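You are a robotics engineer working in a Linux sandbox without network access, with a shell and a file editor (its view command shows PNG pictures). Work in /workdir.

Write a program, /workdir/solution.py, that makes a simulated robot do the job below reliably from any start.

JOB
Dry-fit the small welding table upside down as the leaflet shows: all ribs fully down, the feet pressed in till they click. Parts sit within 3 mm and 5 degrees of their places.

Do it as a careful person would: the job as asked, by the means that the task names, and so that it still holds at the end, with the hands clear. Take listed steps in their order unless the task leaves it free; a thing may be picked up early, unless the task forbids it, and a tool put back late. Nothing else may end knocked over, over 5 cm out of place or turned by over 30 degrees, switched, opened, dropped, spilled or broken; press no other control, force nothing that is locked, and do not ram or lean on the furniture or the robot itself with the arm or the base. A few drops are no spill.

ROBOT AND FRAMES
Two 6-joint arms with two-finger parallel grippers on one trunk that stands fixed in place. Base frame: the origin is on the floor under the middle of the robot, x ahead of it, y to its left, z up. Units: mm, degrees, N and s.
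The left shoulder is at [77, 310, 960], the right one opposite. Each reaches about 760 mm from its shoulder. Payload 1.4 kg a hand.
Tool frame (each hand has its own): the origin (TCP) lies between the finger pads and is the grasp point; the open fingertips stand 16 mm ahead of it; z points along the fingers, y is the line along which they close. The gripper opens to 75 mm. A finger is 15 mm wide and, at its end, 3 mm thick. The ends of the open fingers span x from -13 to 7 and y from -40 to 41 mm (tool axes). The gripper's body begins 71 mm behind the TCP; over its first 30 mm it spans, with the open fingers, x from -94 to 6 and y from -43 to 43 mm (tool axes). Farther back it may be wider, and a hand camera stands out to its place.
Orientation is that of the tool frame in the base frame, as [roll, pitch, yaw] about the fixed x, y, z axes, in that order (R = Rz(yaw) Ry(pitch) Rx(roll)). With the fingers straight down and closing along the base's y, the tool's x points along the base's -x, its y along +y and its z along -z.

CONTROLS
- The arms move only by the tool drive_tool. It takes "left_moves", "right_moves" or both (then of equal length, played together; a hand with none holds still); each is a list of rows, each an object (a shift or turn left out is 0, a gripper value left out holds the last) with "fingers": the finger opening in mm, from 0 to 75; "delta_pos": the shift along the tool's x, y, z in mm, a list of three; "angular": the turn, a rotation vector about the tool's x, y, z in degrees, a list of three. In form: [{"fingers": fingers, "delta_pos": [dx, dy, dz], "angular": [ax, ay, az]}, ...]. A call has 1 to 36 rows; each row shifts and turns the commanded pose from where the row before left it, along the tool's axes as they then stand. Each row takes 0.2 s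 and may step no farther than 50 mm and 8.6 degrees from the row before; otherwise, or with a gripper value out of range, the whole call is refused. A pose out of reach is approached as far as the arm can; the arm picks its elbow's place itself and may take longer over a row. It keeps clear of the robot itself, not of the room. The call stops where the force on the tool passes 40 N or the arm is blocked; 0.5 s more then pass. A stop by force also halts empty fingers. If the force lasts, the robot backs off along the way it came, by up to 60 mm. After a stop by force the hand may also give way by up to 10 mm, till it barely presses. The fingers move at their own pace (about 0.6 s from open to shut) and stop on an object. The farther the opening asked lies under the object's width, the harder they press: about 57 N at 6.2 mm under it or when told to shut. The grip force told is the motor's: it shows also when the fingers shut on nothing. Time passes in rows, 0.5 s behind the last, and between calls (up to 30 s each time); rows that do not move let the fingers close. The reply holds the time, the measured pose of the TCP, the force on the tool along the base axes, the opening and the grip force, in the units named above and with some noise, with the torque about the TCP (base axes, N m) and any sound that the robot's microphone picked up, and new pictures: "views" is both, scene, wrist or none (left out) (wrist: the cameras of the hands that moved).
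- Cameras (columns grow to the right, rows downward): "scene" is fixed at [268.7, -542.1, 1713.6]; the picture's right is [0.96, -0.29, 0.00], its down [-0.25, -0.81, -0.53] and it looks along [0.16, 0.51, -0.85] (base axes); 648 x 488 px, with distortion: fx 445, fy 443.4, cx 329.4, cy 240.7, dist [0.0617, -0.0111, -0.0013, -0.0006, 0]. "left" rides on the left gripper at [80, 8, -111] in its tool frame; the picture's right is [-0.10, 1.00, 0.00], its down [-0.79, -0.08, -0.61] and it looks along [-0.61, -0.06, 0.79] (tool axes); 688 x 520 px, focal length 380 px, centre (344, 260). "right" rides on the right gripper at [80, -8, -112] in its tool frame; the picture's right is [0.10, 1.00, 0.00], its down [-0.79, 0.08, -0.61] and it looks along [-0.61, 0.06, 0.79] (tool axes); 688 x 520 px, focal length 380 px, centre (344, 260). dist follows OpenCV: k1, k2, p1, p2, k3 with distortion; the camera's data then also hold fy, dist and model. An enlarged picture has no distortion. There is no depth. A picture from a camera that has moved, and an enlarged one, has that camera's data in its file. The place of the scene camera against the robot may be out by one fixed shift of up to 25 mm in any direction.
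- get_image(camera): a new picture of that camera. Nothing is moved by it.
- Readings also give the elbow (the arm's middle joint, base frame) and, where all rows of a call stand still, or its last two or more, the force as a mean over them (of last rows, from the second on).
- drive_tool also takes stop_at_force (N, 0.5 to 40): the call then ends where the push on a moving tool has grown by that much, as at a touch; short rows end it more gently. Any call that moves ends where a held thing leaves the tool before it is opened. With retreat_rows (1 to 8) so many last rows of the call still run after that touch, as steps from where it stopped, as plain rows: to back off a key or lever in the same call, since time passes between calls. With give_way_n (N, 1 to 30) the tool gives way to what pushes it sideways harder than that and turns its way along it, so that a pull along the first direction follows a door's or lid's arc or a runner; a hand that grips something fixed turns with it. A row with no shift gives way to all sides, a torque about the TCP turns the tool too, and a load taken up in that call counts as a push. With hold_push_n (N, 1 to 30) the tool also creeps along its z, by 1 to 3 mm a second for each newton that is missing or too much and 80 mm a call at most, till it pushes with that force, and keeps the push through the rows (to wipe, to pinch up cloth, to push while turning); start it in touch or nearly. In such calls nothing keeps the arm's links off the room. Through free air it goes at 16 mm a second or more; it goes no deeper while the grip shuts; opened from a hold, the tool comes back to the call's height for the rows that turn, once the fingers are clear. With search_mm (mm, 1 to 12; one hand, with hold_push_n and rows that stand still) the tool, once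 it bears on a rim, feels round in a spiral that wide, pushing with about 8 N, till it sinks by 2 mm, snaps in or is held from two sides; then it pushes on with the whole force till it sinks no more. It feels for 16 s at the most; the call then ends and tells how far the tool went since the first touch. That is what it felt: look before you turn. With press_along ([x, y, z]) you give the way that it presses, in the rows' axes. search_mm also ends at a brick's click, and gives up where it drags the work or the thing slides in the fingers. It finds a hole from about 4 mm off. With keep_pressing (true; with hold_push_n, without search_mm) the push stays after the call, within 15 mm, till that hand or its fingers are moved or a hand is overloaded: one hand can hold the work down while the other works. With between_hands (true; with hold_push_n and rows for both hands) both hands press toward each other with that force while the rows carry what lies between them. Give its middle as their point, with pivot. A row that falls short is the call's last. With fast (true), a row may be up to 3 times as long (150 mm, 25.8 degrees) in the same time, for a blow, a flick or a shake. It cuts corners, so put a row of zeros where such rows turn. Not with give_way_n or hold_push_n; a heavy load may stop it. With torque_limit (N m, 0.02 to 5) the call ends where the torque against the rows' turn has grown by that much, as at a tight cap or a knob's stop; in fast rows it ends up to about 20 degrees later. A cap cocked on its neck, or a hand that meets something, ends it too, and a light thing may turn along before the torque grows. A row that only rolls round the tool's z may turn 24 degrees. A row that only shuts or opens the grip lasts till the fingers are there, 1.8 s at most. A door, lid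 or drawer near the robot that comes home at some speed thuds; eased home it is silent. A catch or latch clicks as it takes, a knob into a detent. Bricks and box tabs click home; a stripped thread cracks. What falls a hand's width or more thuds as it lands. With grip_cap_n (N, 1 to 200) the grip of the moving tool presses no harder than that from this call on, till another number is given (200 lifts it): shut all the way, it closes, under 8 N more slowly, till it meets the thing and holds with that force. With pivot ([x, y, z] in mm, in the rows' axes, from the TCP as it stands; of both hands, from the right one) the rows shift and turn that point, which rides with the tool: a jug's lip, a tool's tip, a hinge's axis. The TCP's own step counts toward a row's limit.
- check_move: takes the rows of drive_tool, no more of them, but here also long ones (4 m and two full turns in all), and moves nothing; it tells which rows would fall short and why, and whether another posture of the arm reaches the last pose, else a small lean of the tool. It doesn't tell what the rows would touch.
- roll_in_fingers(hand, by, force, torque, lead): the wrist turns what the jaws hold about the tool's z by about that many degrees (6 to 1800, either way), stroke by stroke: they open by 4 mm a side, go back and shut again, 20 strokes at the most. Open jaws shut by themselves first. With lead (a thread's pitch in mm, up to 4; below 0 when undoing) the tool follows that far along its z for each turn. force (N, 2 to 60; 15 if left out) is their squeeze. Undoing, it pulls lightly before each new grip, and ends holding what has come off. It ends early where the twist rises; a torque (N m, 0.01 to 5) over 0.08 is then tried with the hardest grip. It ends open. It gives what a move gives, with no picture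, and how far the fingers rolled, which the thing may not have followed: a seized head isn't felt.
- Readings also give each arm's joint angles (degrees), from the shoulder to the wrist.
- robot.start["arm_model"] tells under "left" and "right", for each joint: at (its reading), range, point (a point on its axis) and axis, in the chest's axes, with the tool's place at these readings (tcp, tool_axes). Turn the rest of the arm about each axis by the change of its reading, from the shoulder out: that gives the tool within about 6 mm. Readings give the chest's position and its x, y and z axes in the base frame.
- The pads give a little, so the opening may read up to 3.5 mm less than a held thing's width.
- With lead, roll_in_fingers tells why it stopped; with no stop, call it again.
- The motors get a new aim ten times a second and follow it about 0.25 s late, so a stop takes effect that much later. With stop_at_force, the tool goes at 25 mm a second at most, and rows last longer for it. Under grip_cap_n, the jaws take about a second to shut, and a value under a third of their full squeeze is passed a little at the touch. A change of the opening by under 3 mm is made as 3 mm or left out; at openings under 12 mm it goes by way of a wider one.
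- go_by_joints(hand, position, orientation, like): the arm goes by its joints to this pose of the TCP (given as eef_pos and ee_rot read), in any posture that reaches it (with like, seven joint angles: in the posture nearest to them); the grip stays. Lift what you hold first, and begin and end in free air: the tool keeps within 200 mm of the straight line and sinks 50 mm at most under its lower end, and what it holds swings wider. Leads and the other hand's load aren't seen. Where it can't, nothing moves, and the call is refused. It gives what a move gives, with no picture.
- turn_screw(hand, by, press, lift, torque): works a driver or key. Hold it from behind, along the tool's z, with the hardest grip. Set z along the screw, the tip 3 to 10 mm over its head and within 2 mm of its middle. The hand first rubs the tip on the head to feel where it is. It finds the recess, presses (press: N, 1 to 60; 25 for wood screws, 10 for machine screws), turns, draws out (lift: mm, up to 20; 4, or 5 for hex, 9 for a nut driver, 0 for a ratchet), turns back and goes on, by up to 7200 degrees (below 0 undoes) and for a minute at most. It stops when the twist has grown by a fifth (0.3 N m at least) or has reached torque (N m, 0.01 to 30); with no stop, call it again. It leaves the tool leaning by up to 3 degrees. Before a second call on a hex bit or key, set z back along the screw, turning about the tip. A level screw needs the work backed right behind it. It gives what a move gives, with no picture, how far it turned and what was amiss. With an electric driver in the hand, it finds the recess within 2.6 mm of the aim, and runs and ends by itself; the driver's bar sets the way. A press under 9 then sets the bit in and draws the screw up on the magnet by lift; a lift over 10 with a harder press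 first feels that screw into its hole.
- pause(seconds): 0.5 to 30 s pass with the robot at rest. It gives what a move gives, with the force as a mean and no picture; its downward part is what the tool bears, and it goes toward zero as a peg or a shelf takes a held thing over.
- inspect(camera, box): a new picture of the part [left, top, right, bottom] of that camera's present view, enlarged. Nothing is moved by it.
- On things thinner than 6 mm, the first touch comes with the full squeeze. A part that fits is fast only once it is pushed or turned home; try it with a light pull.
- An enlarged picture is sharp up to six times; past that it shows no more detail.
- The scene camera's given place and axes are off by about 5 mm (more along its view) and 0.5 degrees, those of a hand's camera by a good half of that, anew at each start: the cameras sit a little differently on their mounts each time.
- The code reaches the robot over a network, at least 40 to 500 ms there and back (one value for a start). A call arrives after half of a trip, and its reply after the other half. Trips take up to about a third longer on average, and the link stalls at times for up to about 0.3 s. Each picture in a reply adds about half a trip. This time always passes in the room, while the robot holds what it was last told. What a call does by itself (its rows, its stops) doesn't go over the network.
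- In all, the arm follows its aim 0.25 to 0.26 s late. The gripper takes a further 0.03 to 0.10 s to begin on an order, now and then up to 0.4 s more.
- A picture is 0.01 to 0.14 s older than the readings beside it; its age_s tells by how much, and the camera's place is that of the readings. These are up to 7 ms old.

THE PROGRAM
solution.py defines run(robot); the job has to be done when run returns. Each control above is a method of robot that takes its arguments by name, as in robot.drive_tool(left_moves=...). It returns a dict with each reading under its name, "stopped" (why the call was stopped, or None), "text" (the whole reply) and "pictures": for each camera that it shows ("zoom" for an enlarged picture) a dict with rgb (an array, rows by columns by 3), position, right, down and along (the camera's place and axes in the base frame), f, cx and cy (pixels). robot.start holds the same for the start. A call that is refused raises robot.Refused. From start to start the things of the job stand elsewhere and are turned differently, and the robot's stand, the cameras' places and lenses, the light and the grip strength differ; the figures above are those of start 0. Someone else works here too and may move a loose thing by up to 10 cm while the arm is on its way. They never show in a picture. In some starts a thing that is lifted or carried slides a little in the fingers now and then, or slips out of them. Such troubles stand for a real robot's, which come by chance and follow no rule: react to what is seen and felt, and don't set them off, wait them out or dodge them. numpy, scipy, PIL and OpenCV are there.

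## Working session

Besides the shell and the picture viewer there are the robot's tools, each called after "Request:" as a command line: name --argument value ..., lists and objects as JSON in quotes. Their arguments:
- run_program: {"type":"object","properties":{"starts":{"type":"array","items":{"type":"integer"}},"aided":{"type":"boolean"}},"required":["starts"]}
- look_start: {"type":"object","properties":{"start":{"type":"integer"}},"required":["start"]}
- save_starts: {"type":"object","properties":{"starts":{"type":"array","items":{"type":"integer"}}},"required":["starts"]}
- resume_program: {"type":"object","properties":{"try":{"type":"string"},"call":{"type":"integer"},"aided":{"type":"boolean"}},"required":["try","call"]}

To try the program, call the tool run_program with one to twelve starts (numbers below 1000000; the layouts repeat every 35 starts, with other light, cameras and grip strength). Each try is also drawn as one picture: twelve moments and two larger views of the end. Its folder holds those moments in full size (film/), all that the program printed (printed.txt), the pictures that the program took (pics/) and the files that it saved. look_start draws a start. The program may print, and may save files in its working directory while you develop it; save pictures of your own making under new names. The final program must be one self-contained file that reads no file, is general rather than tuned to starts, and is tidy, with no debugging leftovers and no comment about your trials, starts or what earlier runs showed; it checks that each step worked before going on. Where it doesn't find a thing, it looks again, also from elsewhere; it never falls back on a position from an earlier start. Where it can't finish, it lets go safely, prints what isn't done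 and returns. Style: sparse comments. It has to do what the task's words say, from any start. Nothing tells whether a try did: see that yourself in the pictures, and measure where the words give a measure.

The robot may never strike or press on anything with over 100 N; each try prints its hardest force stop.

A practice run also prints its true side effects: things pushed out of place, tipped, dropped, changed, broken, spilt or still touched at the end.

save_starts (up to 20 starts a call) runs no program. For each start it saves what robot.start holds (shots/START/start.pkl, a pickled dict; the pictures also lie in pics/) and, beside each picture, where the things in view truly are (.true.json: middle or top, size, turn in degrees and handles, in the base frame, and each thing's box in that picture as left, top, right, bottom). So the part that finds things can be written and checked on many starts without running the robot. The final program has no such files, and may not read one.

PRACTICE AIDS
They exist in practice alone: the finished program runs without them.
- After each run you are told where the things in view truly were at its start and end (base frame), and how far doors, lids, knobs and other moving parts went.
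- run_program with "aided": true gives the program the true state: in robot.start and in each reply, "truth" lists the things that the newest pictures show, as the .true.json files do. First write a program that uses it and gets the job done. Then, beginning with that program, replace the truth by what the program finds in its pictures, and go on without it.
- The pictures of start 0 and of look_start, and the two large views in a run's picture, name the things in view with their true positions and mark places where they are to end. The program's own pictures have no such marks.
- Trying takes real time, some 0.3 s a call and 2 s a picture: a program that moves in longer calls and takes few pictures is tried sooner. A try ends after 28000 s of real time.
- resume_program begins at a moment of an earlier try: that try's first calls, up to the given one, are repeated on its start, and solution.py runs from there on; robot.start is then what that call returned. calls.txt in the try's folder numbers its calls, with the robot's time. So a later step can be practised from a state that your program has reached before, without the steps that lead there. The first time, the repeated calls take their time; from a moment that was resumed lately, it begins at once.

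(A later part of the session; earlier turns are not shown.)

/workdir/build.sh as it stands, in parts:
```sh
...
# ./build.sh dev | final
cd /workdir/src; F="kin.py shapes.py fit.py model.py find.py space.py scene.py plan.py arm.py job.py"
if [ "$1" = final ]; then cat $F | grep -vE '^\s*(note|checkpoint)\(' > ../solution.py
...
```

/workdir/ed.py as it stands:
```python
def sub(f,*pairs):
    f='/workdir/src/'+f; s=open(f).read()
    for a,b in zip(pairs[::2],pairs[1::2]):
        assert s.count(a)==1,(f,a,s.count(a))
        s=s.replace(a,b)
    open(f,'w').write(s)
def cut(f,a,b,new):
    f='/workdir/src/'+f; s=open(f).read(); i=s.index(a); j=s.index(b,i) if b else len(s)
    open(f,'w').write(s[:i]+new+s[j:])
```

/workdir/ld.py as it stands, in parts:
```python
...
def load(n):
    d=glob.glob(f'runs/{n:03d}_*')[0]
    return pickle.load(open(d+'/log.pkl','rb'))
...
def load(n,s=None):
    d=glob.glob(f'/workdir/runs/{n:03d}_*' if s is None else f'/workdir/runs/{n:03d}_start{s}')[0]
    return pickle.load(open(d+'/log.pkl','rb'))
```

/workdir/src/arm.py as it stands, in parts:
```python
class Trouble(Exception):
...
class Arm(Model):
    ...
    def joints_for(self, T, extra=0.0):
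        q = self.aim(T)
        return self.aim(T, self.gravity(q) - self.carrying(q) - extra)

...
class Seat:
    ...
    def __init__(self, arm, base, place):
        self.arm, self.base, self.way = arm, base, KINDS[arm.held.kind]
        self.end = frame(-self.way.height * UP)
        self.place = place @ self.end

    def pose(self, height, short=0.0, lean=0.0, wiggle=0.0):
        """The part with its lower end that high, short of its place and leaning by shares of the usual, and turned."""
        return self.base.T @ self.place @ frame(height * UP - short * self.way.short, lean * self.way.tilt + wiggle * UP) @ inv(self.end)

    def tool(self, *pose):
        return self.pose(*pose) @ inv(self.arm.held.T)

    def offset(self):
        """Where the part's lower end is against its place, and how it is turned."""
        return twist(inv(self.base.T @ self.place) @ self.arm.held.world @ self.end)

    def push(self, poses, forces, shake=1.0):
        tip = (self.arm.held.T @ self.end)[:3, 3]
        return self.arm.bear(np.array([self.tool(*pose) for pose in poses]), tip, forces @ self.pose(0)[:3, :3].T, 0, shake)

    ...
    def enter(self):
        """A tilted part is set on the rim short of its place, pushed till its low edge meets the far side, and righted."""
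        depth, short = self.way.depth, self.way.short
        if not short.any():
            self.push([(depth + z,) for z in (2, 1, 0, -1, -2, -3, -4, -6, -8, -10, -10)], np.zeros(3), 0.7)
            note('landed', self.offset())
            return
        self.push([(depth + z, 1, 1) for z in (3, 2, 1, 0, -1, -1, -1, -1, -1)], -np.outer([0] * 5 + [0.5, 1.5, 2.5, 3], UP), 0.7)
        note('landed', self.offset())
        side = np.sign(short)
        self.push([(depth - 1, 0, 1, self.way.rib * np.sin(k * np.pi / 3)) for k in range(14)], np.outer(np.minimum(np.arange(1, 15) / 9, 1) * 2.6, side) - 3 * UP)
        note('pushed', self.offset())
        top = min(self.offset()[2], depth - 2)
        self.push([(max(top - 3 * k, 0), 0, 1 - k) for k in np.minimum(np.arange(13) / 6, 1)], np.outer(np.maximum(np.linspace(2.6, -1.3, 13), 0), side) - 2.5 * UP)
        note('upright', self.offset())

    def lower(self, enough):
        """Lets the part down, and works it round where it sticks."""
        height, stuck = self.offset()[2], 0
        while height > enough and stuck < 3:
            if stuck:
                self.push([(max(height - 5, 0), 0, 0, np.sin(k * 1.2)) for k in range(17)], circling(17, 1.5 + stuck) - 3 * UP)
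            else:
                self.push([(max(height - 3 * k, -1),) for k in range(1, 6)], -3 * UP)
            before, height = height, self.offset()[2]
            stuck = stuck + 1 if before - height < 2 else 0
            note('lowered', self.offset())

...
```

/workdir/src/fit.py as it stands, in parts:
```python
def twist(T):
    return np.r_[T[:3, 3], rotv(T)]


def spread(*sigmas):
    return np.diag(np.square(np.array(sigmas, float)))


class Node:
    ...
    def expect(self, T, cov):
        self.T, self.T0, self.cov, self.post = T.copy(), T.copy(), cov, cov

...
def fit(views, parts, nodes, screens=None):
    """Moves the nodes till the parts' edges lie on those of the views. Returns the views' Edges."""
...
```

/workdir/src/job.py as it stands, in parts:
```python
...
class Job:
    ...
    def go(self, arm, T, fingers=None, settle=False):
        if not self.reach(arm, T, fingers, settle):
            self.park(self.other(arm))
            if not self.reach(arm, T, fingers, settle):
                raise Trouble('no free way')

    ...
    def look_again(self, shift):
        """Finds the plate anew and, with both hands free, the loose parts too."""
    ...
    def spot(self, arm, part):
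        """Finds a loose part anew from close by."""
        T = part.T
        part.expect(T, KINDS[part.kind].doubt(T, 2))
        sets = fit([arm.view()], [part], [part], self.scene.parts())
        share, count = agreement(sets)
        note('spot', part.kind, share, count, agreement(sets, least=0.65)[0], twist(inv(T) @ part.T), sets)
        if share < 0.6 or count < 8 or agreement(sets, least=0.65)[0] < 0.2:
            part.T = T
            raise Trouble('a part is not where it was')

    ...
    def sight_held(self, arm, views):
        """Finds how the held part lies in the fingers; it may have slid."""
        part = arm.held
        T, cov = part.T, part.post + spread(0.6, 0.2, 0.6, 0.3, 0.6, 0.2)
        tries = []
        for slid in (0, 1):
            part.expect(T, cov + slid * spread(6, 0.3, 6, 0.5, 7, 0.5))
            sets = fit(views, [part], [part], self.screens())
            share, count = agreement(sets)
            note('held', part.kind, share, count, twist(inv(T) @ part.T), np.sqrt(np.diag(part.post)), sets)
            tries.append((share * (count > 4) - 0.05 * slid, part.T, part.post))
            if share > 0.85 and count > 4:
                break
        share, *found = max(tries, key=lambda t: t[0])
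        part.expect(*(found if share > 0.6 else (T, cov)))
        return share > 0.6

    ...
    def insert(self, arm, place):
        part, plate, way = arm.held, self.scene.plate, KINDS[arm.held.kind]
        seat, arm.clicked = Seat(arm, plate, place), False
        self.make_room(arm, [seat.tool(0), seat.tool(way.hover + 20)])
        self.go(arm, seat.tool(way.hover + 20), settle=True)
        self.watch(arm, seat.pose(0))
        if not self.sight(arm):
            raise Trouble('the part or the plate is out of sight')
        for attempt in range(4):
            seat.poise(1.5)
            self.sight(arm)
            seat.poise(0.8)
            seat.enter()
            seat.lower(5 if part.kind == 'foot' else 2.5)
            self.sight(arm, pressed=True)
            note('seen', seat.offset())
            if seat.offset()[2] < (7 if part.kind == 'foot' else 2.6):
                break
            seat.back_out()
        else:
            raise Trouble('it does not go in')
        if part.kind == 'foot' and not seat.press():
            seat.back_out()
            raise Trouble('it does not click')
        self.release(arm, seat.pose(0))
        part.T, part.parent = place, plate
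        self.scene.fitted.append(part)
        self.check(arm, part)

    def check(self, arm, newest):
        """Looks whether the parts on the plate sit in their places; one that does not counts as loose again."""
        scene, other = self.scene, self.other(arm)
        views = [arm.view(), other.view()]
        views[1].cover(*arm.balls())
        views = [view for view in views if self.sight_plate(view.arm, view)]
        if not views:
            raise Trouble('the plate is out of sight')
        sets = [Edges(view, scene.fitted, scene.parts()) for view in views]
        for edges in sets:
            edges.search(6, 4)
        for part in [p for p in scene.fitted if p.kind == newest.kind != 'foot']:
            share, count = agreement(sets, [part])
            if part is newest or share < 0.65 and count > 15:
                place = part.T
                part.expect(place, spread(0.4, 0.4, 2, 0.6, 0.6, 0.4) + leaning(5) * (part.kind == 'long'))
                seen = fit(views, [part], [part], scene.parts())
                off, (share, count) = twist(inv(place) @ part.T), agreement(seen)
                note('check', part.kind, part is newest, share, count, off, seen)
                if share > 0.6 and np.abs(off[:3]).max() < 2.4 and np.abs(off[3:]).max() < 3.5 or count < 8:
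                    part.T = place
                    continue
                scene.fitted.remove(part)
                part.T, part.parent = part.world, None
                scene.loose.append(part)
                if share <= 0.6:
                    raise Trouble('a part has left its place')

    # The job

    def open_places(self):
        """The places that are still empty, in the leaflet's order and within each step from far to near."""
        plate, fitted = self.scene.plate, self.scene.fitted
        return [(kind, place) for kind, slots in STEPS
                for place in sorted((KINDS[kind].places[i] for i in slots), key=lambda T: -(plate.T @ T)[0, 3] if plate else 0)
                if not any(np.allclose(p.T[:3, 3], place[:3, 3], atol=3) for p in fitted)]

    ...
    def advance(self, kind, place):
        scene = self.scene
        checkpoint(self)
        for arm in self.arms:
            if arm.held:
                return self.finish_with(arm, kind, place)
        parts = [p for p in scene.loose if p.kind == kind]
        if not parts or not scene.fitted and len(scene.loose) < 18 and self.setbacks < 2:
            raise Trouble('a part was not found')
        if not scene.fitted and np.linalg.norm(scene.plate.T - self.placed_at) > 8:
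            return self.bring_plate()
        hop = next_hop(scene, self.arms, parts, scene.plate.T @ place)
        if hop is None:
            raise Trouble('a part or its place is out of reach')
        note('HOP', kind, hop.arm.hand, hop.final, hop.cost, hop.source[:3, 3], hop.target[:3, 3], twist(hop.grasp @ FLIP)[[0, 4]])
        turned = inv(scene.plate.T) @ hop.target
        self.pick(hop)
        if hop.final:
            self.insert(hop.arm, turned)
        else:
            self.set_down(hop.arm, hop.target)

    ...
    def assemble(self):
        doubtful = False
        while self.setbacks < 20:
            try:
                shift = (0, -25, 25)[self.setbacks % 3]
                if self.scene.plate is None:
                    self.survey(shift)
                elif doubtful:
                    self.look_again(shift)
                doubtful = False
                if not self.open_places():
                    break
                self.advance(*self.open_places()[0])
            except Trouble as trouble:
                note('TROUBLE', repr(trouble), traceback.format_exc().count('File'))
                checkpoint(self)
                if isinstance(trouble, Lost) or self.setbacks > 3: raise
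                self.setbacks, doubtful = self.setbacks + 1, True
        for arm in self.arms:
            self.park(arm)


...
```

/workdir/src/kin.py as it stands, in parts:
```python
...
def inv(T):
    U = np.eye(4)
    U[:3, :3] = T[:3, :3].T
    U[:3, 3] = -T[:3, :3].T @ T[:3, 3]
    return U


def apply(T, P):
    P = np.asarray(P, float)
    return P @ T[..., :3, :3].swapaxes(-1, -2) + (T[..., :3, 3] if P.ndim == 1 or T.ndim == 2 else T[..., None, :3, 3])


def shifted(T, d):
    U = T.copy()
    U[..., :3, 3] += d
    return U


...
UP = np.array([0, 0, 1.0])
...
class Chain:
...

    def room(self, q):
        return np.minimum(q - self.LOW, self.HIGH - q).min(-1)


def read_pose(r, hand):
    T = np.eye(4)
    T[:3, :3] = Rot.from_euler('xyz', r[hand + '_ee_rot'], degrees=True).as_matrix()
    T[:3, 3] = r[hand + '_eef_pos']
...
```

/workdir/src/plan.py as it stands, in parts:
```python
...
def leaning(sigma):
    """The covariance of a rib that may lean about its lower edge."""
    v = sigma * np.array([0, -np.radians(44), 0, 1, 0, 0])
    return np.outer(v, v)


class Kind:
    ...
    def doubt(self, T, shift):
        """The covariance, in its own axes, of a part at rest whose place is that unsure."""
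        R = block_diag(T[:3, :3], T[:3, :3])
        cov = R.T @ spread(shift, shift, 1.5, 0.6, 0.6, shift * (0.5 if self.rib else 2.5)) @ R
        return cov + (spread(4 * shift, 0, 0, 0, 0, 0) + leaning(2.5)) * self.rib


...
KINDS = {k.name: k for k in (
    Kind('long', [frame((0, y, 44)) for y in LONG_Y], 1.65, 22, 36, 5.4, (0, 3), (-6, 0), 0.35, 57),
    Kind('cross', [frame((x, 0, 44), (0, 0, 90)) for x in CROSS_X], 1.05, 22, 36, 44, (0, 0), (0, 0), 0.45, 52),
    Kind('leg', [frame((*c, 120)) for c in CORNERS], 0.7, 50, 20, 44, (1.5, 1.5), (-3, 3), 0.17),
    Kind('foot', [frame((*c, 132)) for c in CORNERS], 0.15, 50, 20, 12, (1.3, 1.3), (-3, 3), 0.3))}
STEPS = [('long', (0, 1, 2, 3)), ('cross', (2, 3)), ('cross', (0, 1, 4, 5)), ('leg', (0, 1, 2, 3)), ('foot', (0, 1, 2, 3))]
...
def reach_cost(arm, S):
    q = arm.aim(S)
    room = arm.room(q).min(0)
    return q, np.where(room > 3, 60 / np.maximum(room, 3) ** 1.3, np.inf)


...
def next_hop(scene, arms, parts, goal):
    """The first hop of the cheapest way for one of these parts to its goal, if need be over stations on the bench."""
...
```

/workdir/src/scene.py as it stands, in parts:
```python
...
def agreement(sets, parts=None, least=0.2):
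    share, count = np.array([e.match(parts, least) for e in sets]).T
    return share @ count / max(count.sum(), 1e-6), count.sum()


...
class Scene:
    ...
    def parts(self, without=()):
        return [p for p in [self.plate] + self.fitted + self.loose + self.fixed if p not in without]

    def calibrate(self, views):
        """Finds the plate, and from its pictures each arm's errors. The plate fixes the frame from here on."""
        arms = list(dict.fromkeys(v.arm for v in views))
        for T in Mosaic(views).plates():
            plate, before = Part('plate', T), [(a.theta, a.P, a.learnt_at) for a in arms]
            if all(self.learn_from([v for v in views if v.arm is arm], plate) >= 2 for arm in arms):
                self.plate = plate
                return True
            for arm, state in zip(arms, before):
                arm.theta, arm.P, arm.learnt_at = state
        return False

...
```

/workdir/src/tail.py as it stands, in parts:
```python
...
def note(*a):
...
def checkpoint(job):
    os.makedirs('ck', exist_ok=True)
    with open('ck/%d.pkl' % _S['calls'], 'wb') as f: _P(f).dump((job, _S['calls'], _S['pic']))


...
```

```bash
cd /workdir && grep -nE '^4[5-8][0-9] ' runs/026_start2/log.txt | cut -c1-260; cat mont.py
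```

```text
492:450 1195 plate 0.91 613.03 0.03 [-0.0 -0.0 -0.0 0.0 -0.0 -0.0] [-0.0 -0.0 -0.0] #152
493:450 1195 plate 0.87 760.22 0.80 [-0.0 0.4 -0.2 -0.1 -0.0 -0.0] [0.2 -0.0 -0.0] #151
494:450 1195 held leg 0.84 74.81 [-0.0 -0.1 0.1 0.2 -0.1 -0.0] [0.3 0.2 0.3 0.1 0.1 0.3] #151 #152
495:450 1195 held leg 0.83 75.34 [1.6 -0.3 0.6 0.3 0.8 -0.1] [0.3 0.2 0.3 0.1 0.1 0.3] #151 #152
496:451 1200   still [0.1 0.1 -0.2] [0.4 0.2 0.1 -0.2 0.2 -0.8]
497:451 1200 poised [-1.6 -1.4 47.8 -3.0 3.0 0.1]
498:452 1203 landed [-0.4 -0.9 39.6 -3.0 3.0 0.0]
499:453 1206 pushed [0.6 0.0 35.7 -3.1 3.1 0.1]
500:454 1210 upright [0.9 0.2 22.9 -0.3 0.1 -0.2]
501:455 1211 lowered [1.1 0.0 5.2 0.0 -0.1 -0.1]
502:456 1213 lowered [1.1 0.5 0.4 0.2 -0.4 -0.1]
503:458 1213 plate 0.89 607.21 1.47 [-0.1 0.0 0.1 -0.1 0.1 0.1] [0.2 0.1 -0.0] #154
504:458 1213 pressed 0.88 692.01 [-0.3 -1.1 -0.1 -0.1 0.2 0.1] #153
505:458 1213 held leg 0.81 40.97 [0.7 0.1 -0.9 -0.2 -0.3 0.1] [0.3 0.2 0.4 0.2 0.3 0.3] #153 #154
506:458 1213 held leg 0.87 42.12 [2.2 0.1 -2.6 -0.1 -0.6 -0.3] [0.4 0.2 0.5 0.2 0.4 0.4] #153 #154
507:458 1213 seen [4.5 -0.4 -2.1 0.2 -0.8 -0.4]
508:459 1218 letting go [-2.4 0.4 2.0 -0.0 -0.6 0.2]
509:463 1225 plate 0.85 831.55 4.07 [-0.3 -0.6 0.2 -0.1 0.1 0.1] [-0.4 -0.2 0.0] #155
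510:463 1225 plate 0.90 631.18 0.71 [-0.2 -0.0 0.2 -0.0 0.0 0.0] [0.3 0.2 -0.0] #156
511:463 1225 check leg False 0.91 28.79 [1.2 0.7 -0.1 0.1 -1.2 0.1] #155 #156
512:463 1225 check leg True 0.88 79.28 [0.2 -0.0 -1.1 0.6 -0.4 -0.2] #155 #156
513:463 1225 HOP leg left True 2.57 [269.4 277.1 860.1] [286.2 -168.1 866.0] [-1.7 -20.0]
514:463 1225 go left 66 17.02
515:466 1238 spot leg 0.90 85.84 0.89 [0.6 2.4 0.1 0.5 0.6 -0.1] #157
516:467 1242   still [-0.6 0.2 -0.7] [0.9 1.4 0.4 0.4 1.1 1.5]
517:468 1247 at grasp [-0.3 -0.3 -0.5 -0.0 0.1 -0.1]
518:469 1249 gripped 29.50 [-0.2 0.0 -0.5 0.0 0.1 -0.1]
519:470 1250 go left 96 20.95
520:472 1263 watch 2.70 1.00 0.00 [292.8 -355.6 985.5]
521:474 1263 plate 0.91 582.17 0.21 [-0.0 -0.1 -0.1 0.0 0.0 0.0] [0.1 -0.0 0.0] #159
522:474 1263 plate 0.83 220.16 0.57 [0.5 -0.3 -0.1 0.1 0.0 -0.1] [-0.1 0.2 0.0] #158
523:474 1263 held leg 0.87 97.19 [-1.8 -0.1 0.4 -0.1 -2.0 1.0] [0.3 0.1 0.2 0.1 0.2 0.3] #158 #159
524:475 1266 REPLY drive_tool stopped in row 5 (left hand): the force on the tool passed its limit at 40 N (the readings are from after the stop); the commanded pose is now the measured one stopped in row 5 (left hand): the force on the tool passed its limit a
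525:476 1267   still [-6.0 8.9 -2.6] [4.0 -72.2 180.8 -74.2 9.1 -4.9]
526:477 1271   still [-5.1 2.2 -4.0] [0.4 -38.0 116.6 -48.4 8.2 -0.7]
527:478 1276   still [-2.8 -2.7 -4.0] [0.6 -30.5 101.7 -49.1 9.3 0.6]
528:478 1276 poised [1.8 -3.6 44.0 -2.7 1.3 -0.2]
529:480 1276 plate 0.90 555.99 0.47 [-0.0 -0.0 -0.2 0.0 -0.0 -0.0] [-0.1 -0.1 -0.0] #161
530:480 1276 plate 0.90 285.39 13.75 [1.5 -0.6 -1.1 -0.3 0.2 -0.0] [-0.6 0.8 0.1] #160
531:480 1276 held leg 0.72 93.24 [-0.2 -0.1 -0.1 -0.1 0.9 -0.7] [0.3 0.1 0.2 0.1 0.2 0.2] #160 #161
532:480 1276 held leg 0.71 92.38 [2.4 -0.3 -1.3 -0.1 3.4 -1.1] [0.4 0.1 0.2 0.1 0.2 0.3] #160 #161
533:481 1281   still [-2.1 -1.6 -3.7] [1.4 -24.6 86.7 -40.5 8.5 0.5]
534:482 1285   still [-3.5 -0.4 -4.4] [1.1 -38.7 116.5 -54.5 9.1 -0.3]
535:483 1289   still [-4.8 2.7 -4.2] [1.7 -38.8 116.0 -48.5 9.6 -0.4]
536:483 1289 poised [-3.1 -6.7 43.8 -3.4 2.0 -0.0]
537:484 1291 landed [2.9 -3.7 45.0 -2.9 1.2 0.0]
538:485 1295 pushed [0.6 -3.2 43.3 -3.0 1.4 -0.2]
539:486 1298 upright [-2.9 -1.2 30.0 -0.6 0.9 0.0]
540:487 1300 lowered [-3.0 -1.0 1.7 -0.5 0.8 -0.0]
541:489 1300 plate 0.88 537.87 1.64 [0.2 -0.3 0.1 0.1 -0.0 -0.0] [0.1 -0.4 0.0] #163
542:489 1300 pressed 0.88 326.57 [-1.0 0.8 2.0 0.2 0.2 -0.1] #162
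543:489 1300 held leg 0.72 60.25 [1.1 -0.3 0.6 0.5 -0.3 0.1] [0.4 0.2 0.3 0.1 0.3 0.2] #162 #163
544:489 1300 held leg 0.75 68.06 [-1.5 -0.0 -1.2 -0.0 -5.8 0.6] [0.5 0.2 0.4 0.2 0.5 0.3] #162 #163
545:489 1300 seen [0.2 0.1 0.6 -0.3 0.8 0.1]
import sys,cv2,numpy as np
def mont(ims,cols,out,scale=1.0,labels=None):
    ims=[cv2.imread(i) if isinstance(i,str) else i for i in ims]
    ims=[cv2.resize(i,None,fx=scale,fy=scale,interpolation=cv2.INTER_AREA if scale<1 else cv2.INTER_CUBIC) if scale!=1 else i.copy() for i in ims]
    h=max(i.shape[0] for i in ims); w=max(i.shape[1] for i in ims)
    rows=(len(ims)+cols-1)//cols
    M=np.zeros((rows*h,cols*w,3),np.uint8)
    for k,i in enumerate(ims):
        if i.ndim==2: i=cv2.cvtColor(i,cv2.COLOR_GRAY2BGR)
        if labels: cv2.putText(i,str(labels[k]),(4,16),0,0.55,(0,255,255),1,cv2.LINE_AA)
        M[k//cols*h:k//cols*h+i.shape[0],k%cols*w:k%cols*w+i.shape[1]]=i
    cv2.imwrite(out,M)
if __name__=='__main__':
    fs=sys.argv[4:]
    mont(fs,int(sys.argv[2]),sys.argv[1],float(sys.argv[3]),[f.split('/')[-1][:-4] for f in fs])
```

```bash
cd /workdir && python -c "
import pickle,numpy as np
np.set_printoptions(precision=1,suppress=True)
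E=pickle.load(open('runs/026_start2/events.pkl','rb'))
for e in E:
    if 156<=e['pic']<=164: print(e['pic'],e['hand'],e['q'])
"; sed -n 470,480p runs/026_start2/calls.txt | cut -c1-250; python mont.py v/m.png 2 0.8 runs/026_start2/ov/158.jpg runs/026_start2/ov/159.jpg runs/026_start2/ov/160.jpg runs/026_start2/ov/161.jpg
```

```text
156 right [-19.7 -17.2 118.8  59.7 -23.2 -48.1]
157 left [-10.7 -20.8 140.6  43.8 -14.  -50.7]
158 left [-62.8  52.7  37.8  69.6  14.4  35.8]
159 right [-19.7 -17.2 118.8  59.7 -23.2 -48.1]
160 left [-63.   65.5  20.2  79.   14.6  36.9]
161 right [-19.7 -17.2 118.8  59.7 -23.2 -48.1]
162 left [-63.1  54.4  51.8  56.   13.6  36.1]
163 right [-19.7 -17.2 118.8  59.7 -23.2 -48.1]
164 left [-61.9  50.   50.7  61.3  14.3  37.3]
470 1250.5 s drive_tool
471 1259.5 s drive_tool
472 1263.3 s drive_tool
473 1263.5 s get_image
474 1263.9 s get_image
475 1265.8 s drive_tool
476 1266.8 s go_by_joints
477 1271.4 s drive_tool
478 1275.6 s drive_tool
479 1275.8 s get_image
480 1276.2 s get_image
```

View /workdir/v/m.png

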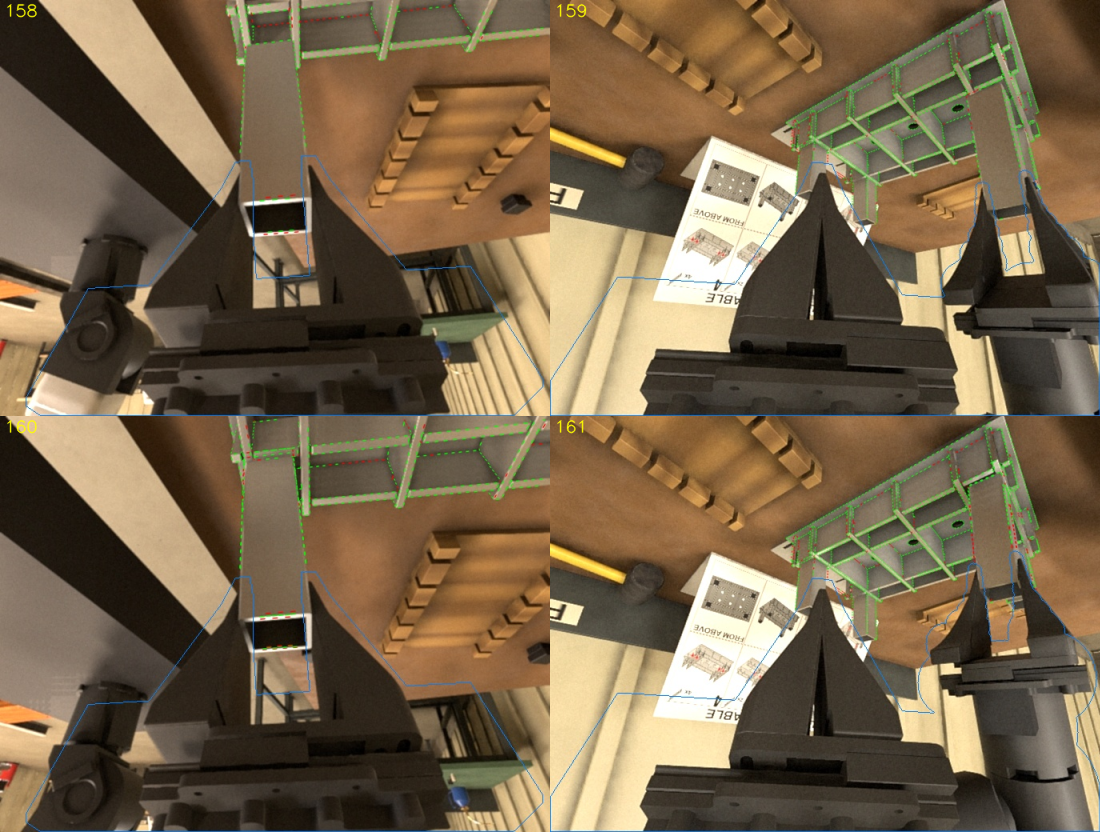

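```bash
cd /workdir && grep -nE '^(5[0-9]|8[0-3]) ' runs/026_start0/log.txt | cut -c1-170 | grep -v gather | head -30; echo; grep -E '^(56[0-9]|57[0-3]) ' runs/026_start0/log.txt | cut -c1-250; echo; grep -E '^(55[4-7]|64[0-7]|67[0-3]|70[5-9]|71[0-2]) ' runs/026_start3/log.txt | cut -c1-170
```

```text
5:50 92 slide 202.56 87.30 202.56
6:50 92 HOP long left True 24.76 [496.9 183.2 797.5] [522.5 -91.4 790.0] [-55.2 -40.0]
7:50 92 go left 54 12.38
8:52 110 spot long 0.91 64.35 0.88 [-1.3 0.1 0.0 0.4 -0.0 0.0] #23
9:53 115   still [-1.2 0.6 -1.1] [0.7 0.5 1.1 1.1 0.7 -0.3]
10:54 120 at grasp [-1.7 0.8 -2.6 0.0 0.5 0.2]
11:55 122 gripped 4.70 [-1.6 0.9 -2.4 0.0 0.4 0.2]
12:56 124 go left None None
13:56 124 go right 2 40.00
14:57 125 go left None None
15:57 125 TROUBLE Trouble('no free way') 4
16:57 125 go left 60 22.15
17:58 131 go right 2 40.00
18:82 175 find plate [8.3 8.3 3.0 3.9 3.3] [1.0 -0.5 -0.0 0.0 0.0 0.0]
19:82 175 go left None None
20:82 175 go right 2 40.00
21:83 177 go left None None
22:83 177 TROUBLE Trouble('no free way') 5
23:83 177 go left 2 29.15

563 1542 plate 0.96 789.47 0.83 [-0.0 0.0 -0.0 -0.1 0.0 -0.0] [0.1 0.1 -0.1] #181
563 1542 plate 0.87 469.96 0.67 [0.0 0.2 0.1 -0.0 -0.1 0.0] [0.0 -0.1 0.1] #182
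563 1542 check leg True 0.92 113.53 [-0.2 0.0 0.0 0.5 -0.0 0.6] #181 #182
563 1542 HOP foot right True 7.95 [452.0 -442.0 761.4] [625.6 -29.7 878.0] [-7.8 -45.0]
563 1542 go left 51 15.73
564 1547 go right 79 31.68
567 1556 spot foot 1.00 35.78 1.00 [3.7 -1.1 2.5 0.1 0.3 0.5] #183
568 1561   still [-1.4 0.2 -1.5] [-0.6 1.1 1.5 0.3 1.2 0.3]
569 1566 at grasp [-0.5 0.7 -1.7 0.2 0.2 -0.0]
570 1568 gripped 28.80 [-0.3 -0.1 -1.1 0.0 0.2 0.0]
571 1570 go right 68 20.07
572 1572 REPLY drive_tool stopped in row 5 (right hand): the held thing left the tool; the commanded pose is now the measured one stopped in row 5 (right hand): the held thing left the tool; the commanded pose is now the measured one
573 1573 TROUBLE Lost(<<run_path>.Part object at 0x7f6245b4ded0>) 8
573 1573 CRASH Traceback (most recent call last):
573 1573 END cpu 54.41

554 1420 plate 0.93 810.64 2.50 [0.2 -0.7 0.2 -0.1 0.0 0.0] [0.5 -0.1 -0.0] #174
554 1420 plate 0.87 560.28 0.52 [-0.2 -0.2 -0.1 0.1 0.0 0.0] [-0.2 0.0 0.0] #175
554 1420 check leg True 0.92 99.21 [0.3 0.1 -0.6 -0.0 -0.5 0.2] #174 #175
554 1420 HOP foot right True 4.89 [272.3 -395.2 763.7] [551.6 -77.6 878.0] [-4.0 -24.0]
554 1420 go left 57 18.64
555 1425 go right 41 28.40
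557 1432 spot foot 0.15 50.72 0.05 [0.5 0.3 0.7 0.1 0.0 -2.7] #176
557 1432 TROUBLE Trouble('a part is not where it was') 4
557 1432 go left 2 40.00
640 1610 go right 34 34.43
642 1616 spot foot 0.86 41.41 0.86 [1.6 -2.2 -0.3 -0.1 -0.0 -0.1] #208
643 1620   still [-1.1 1.2 -1.1] [0.4 0.7 2.2 -0.4 -0.9 -0.1]
644 1626 at grasp [0.3 -0.5 -1.0 0.1 -0.0 -0.0]
645 1627 gripped 28.90 [0.1 -0.4 -1.0 0.1 -0.0 -0.1]
646 1628 go right None None
646 1628 go left 2 40.00
647 1630 go right None None
647 1630 TROUBLE Trouble('no free way') 4
647 1630 go left 2 40.00
672 1674 find plate [8.4 8.4 6.9 6.4 4.4] [0.0 -1.0 0.0 0.0 0.0 0.1]
672 1674 go right None None
672 1674 go left 2 40.00
673 1676 go right None None
673 1676 TROUBLE Trouble('no free way') 5
673 1676 go left 2 40.00
705 1745 HOP foot right True 4.84 [464.2 -164.1 761.7] [551.6 -77.6 878.0] [-4.0 -24.0]
705 1745 go right 3 35.85
707 1749 spot foot 0.98 41.62 0.98 [-2.8 0.7 -0.5 0.2 0.8 0.4] #232
708 1753   still [-1.2 0.1 -1.1] [0.4 1.2 0.3 1.3 -0.3 0.8]
709 1758 at grasp [0.2 -0.2 -0.9 -0.2 -0.0 0.0]
710 1760 gripped 29.00 [0.2 -0.2 -0.9 -0.2 -0.0 0.1]
711 1761 go right None None
711 1761 go left 2 40.00
712 1762 go right None None
712 1762 TROUBLE Trouble('no free way') 4
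712 1762 go left 2 40.00
```

View /workdir/runs/026_start0/film/11_1573s.png

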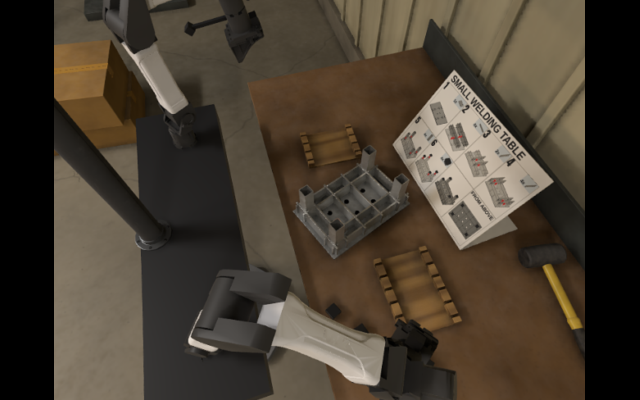

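```bash
cd /workdir && cat > e6.py <<'E'
from ed import *
sub('kin.py', """    def room(self, q):
        return np.minimum(q - self.LOW, self.HIGH - q).min(-1)
""", """    def room(self, q):
        return np.minimum(q - self.LOW, self.HIGH - q).min(-1)

    def stretch(self, q):
        \"\"\"How much farther the wrist would get with a straight elbow.\"\"\"
        return (self.UPPER + self.FORE) * (1 - np.cos(np.radians(q[..., 2] - self.BEND) / 2))
""")
sub('plan.py', "np.where(room > 3, 60 / np.maximum(room, 3) ** 1.3, np.inf)", "np.where(room > 3, 60 / np.maximum(room, 3) ** 1.3 + 130 / (arm.stretch(q).min(0) + 0.1), np.inf)",
 "(0, 3), (-6, 0), 0.35", "(0, 3), (0, 6), 0.35", "(1.5, 1.5), (-3, 3)", "(1.5, 1.5), (3, 3)", "(1.3, 1.3), (-3, 3)", "(1.3, 1.3), (3, 3)",
 "spread(shift, shift, 1.5, 0.6, 0.6,", "spread(shift, shift, 0.8, 0.6, 0.6,")
sub('arm.py', """        self.place = place @ self.end
""", """        self.place = place @ self.end
        toward = np.sign(apply(inv(base.T @ place), arm.base))
        self.short, self.tilt = toward * self.way.short, np.cross(UP, toward * self.way.tilt)
""", "short * self.way.short, lean * self.way.tilt", "short * self.short, lean * self.tilt",
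 "depth, short = self.way.depth, self.way.short", "depth, short = self.way.depth, self.short",
 "while height > enough and stuck < 3:", "while height > enough and stuck < 3 and not self.astray():",
 """    def push(self, poses""", """    def astray(self):
        return np.linalg.norm(self.offset()[:2]) > 7

    def push(self, poses""")
sub('job.py', """        T = part.T
        part.expect(T, KINDS[part.kind].doubt(T, 2))""", """        T = part.T
        for rest, _ in KINDS[part.kind].rests:
            if abs(rest[2, 3] - T[2, 3]) < 3.5 and rest[2, :3] @ T[2, :3] > 0.995:
                T = shifted(T, (rest[2, 3] - T[2, 3]) * UP)
        part.expect(T, KINDS[part.kind].doubt(T, 2))""",
 "if share > 0.85 and count > 4:", "if share > 0.93 and count > 4:",
 """        self.go(arm, seat.tool(way.hover + 20), settle=True)
""", """        above = seat.tool(way.hover + 20)
        self.go(arm, above if arm.room(arm.joints_for(above)) > 6 else seat.tool(way.hover - 2), settle=True)
""",
 "if seat.offset()[2] < (7 if part.kind == 'foot' else 2.6):", "if seat.offset()[2] < (7 if part.kind == 'foot' else 2.6) and not seat.astray():")
cut('job.py', "                place = part.T\n                part.expect(place, spread(0.4", "    # The job", '''                self.check_seat(part, views)

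    def check_seat(self, part, views):
        scene, place, shares = self.scene, part.T, []
        for rise, tilt, lean in ((0.3, 0.2, 0.5), (2, 0.6, 5)):
            part.expect(place, spread(0.4, 0.4, rise, tilt, tilt, 0.4) + leaning(lean) * (part.kind == 'long'))
            seen = fit(views, [part], [part], scene.parts())
            off, (share, count) = twist(inv(place) @ part.T), agreement(seen)
            note('check', part.kind, rise == 2, share, count, off, seen)
            shares.append(share)
        near = np.abs(off[:3]).max() < 2.4 and np.abs(off[3:]).max() < 3.5
        if count < 8 or max(shares) > 0.6 and (near or shares[0] > shares[1] - 0.08):
            part.T = place
            return
        scene.fitted.remove(part)
        part.T, part.parent = part.world, None
        scene.loose.append(part)
        if share <= 0.6:
            raise Trouble('a part has left its place')

''')
sub('job.py', """        hop = next_hop(scene, self.arms, parts, scene.plate.T @ place)
""", """        parts = [p for p in parts if scene.on_plate(p)] or parts
        hop = next_hop(scene, self.arms, parts, scene.plate.T @ place)
""",
"                if isinstance(trouble, Lost) or self.setbacks > 3: raise\n", "                if isinstance(trouble, Lost): self.look_again(0); checkpoint(self)\n                if isinstance(trouble, Lost) or self.setbacks > 3: raise\n")
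sub('scene.py', """    def calibrate(self""", """    def on_plate(self, part):
        return (np.abs(apply(inv(self.plate.T) @ part.T, part.shape.hull.mean(0))[:2]) < (150, 100)).all()

    def calibrate(self""")
E
python e6.py && ./build.sh dev && cat > S <<'E'
#!/bin/bash
# S run : one line a start
for d in /workdir/runs/$(printf %03d $1)_start*; do f=$d/log.txt
echo "${d##*start}: ins $(grep -c ' seen ' $f) snap $(grep -c 'heard: snap' $f) hops $(grep -c HOP $f) stops $(grep -c 'passed its limit' $f) $(grep -E 'TROUBLE|CRASH' $f | sed -E 's/^([0-9]+) [0-9]+ (TROUBLE )?/\1:/; s/Trouble//; s/Traceback.*//; s/<<.*//' | cut -c1-50 | tr '\n' ' ') $(grep END $f)"; done
E
```

```text
1935 solution.py
```

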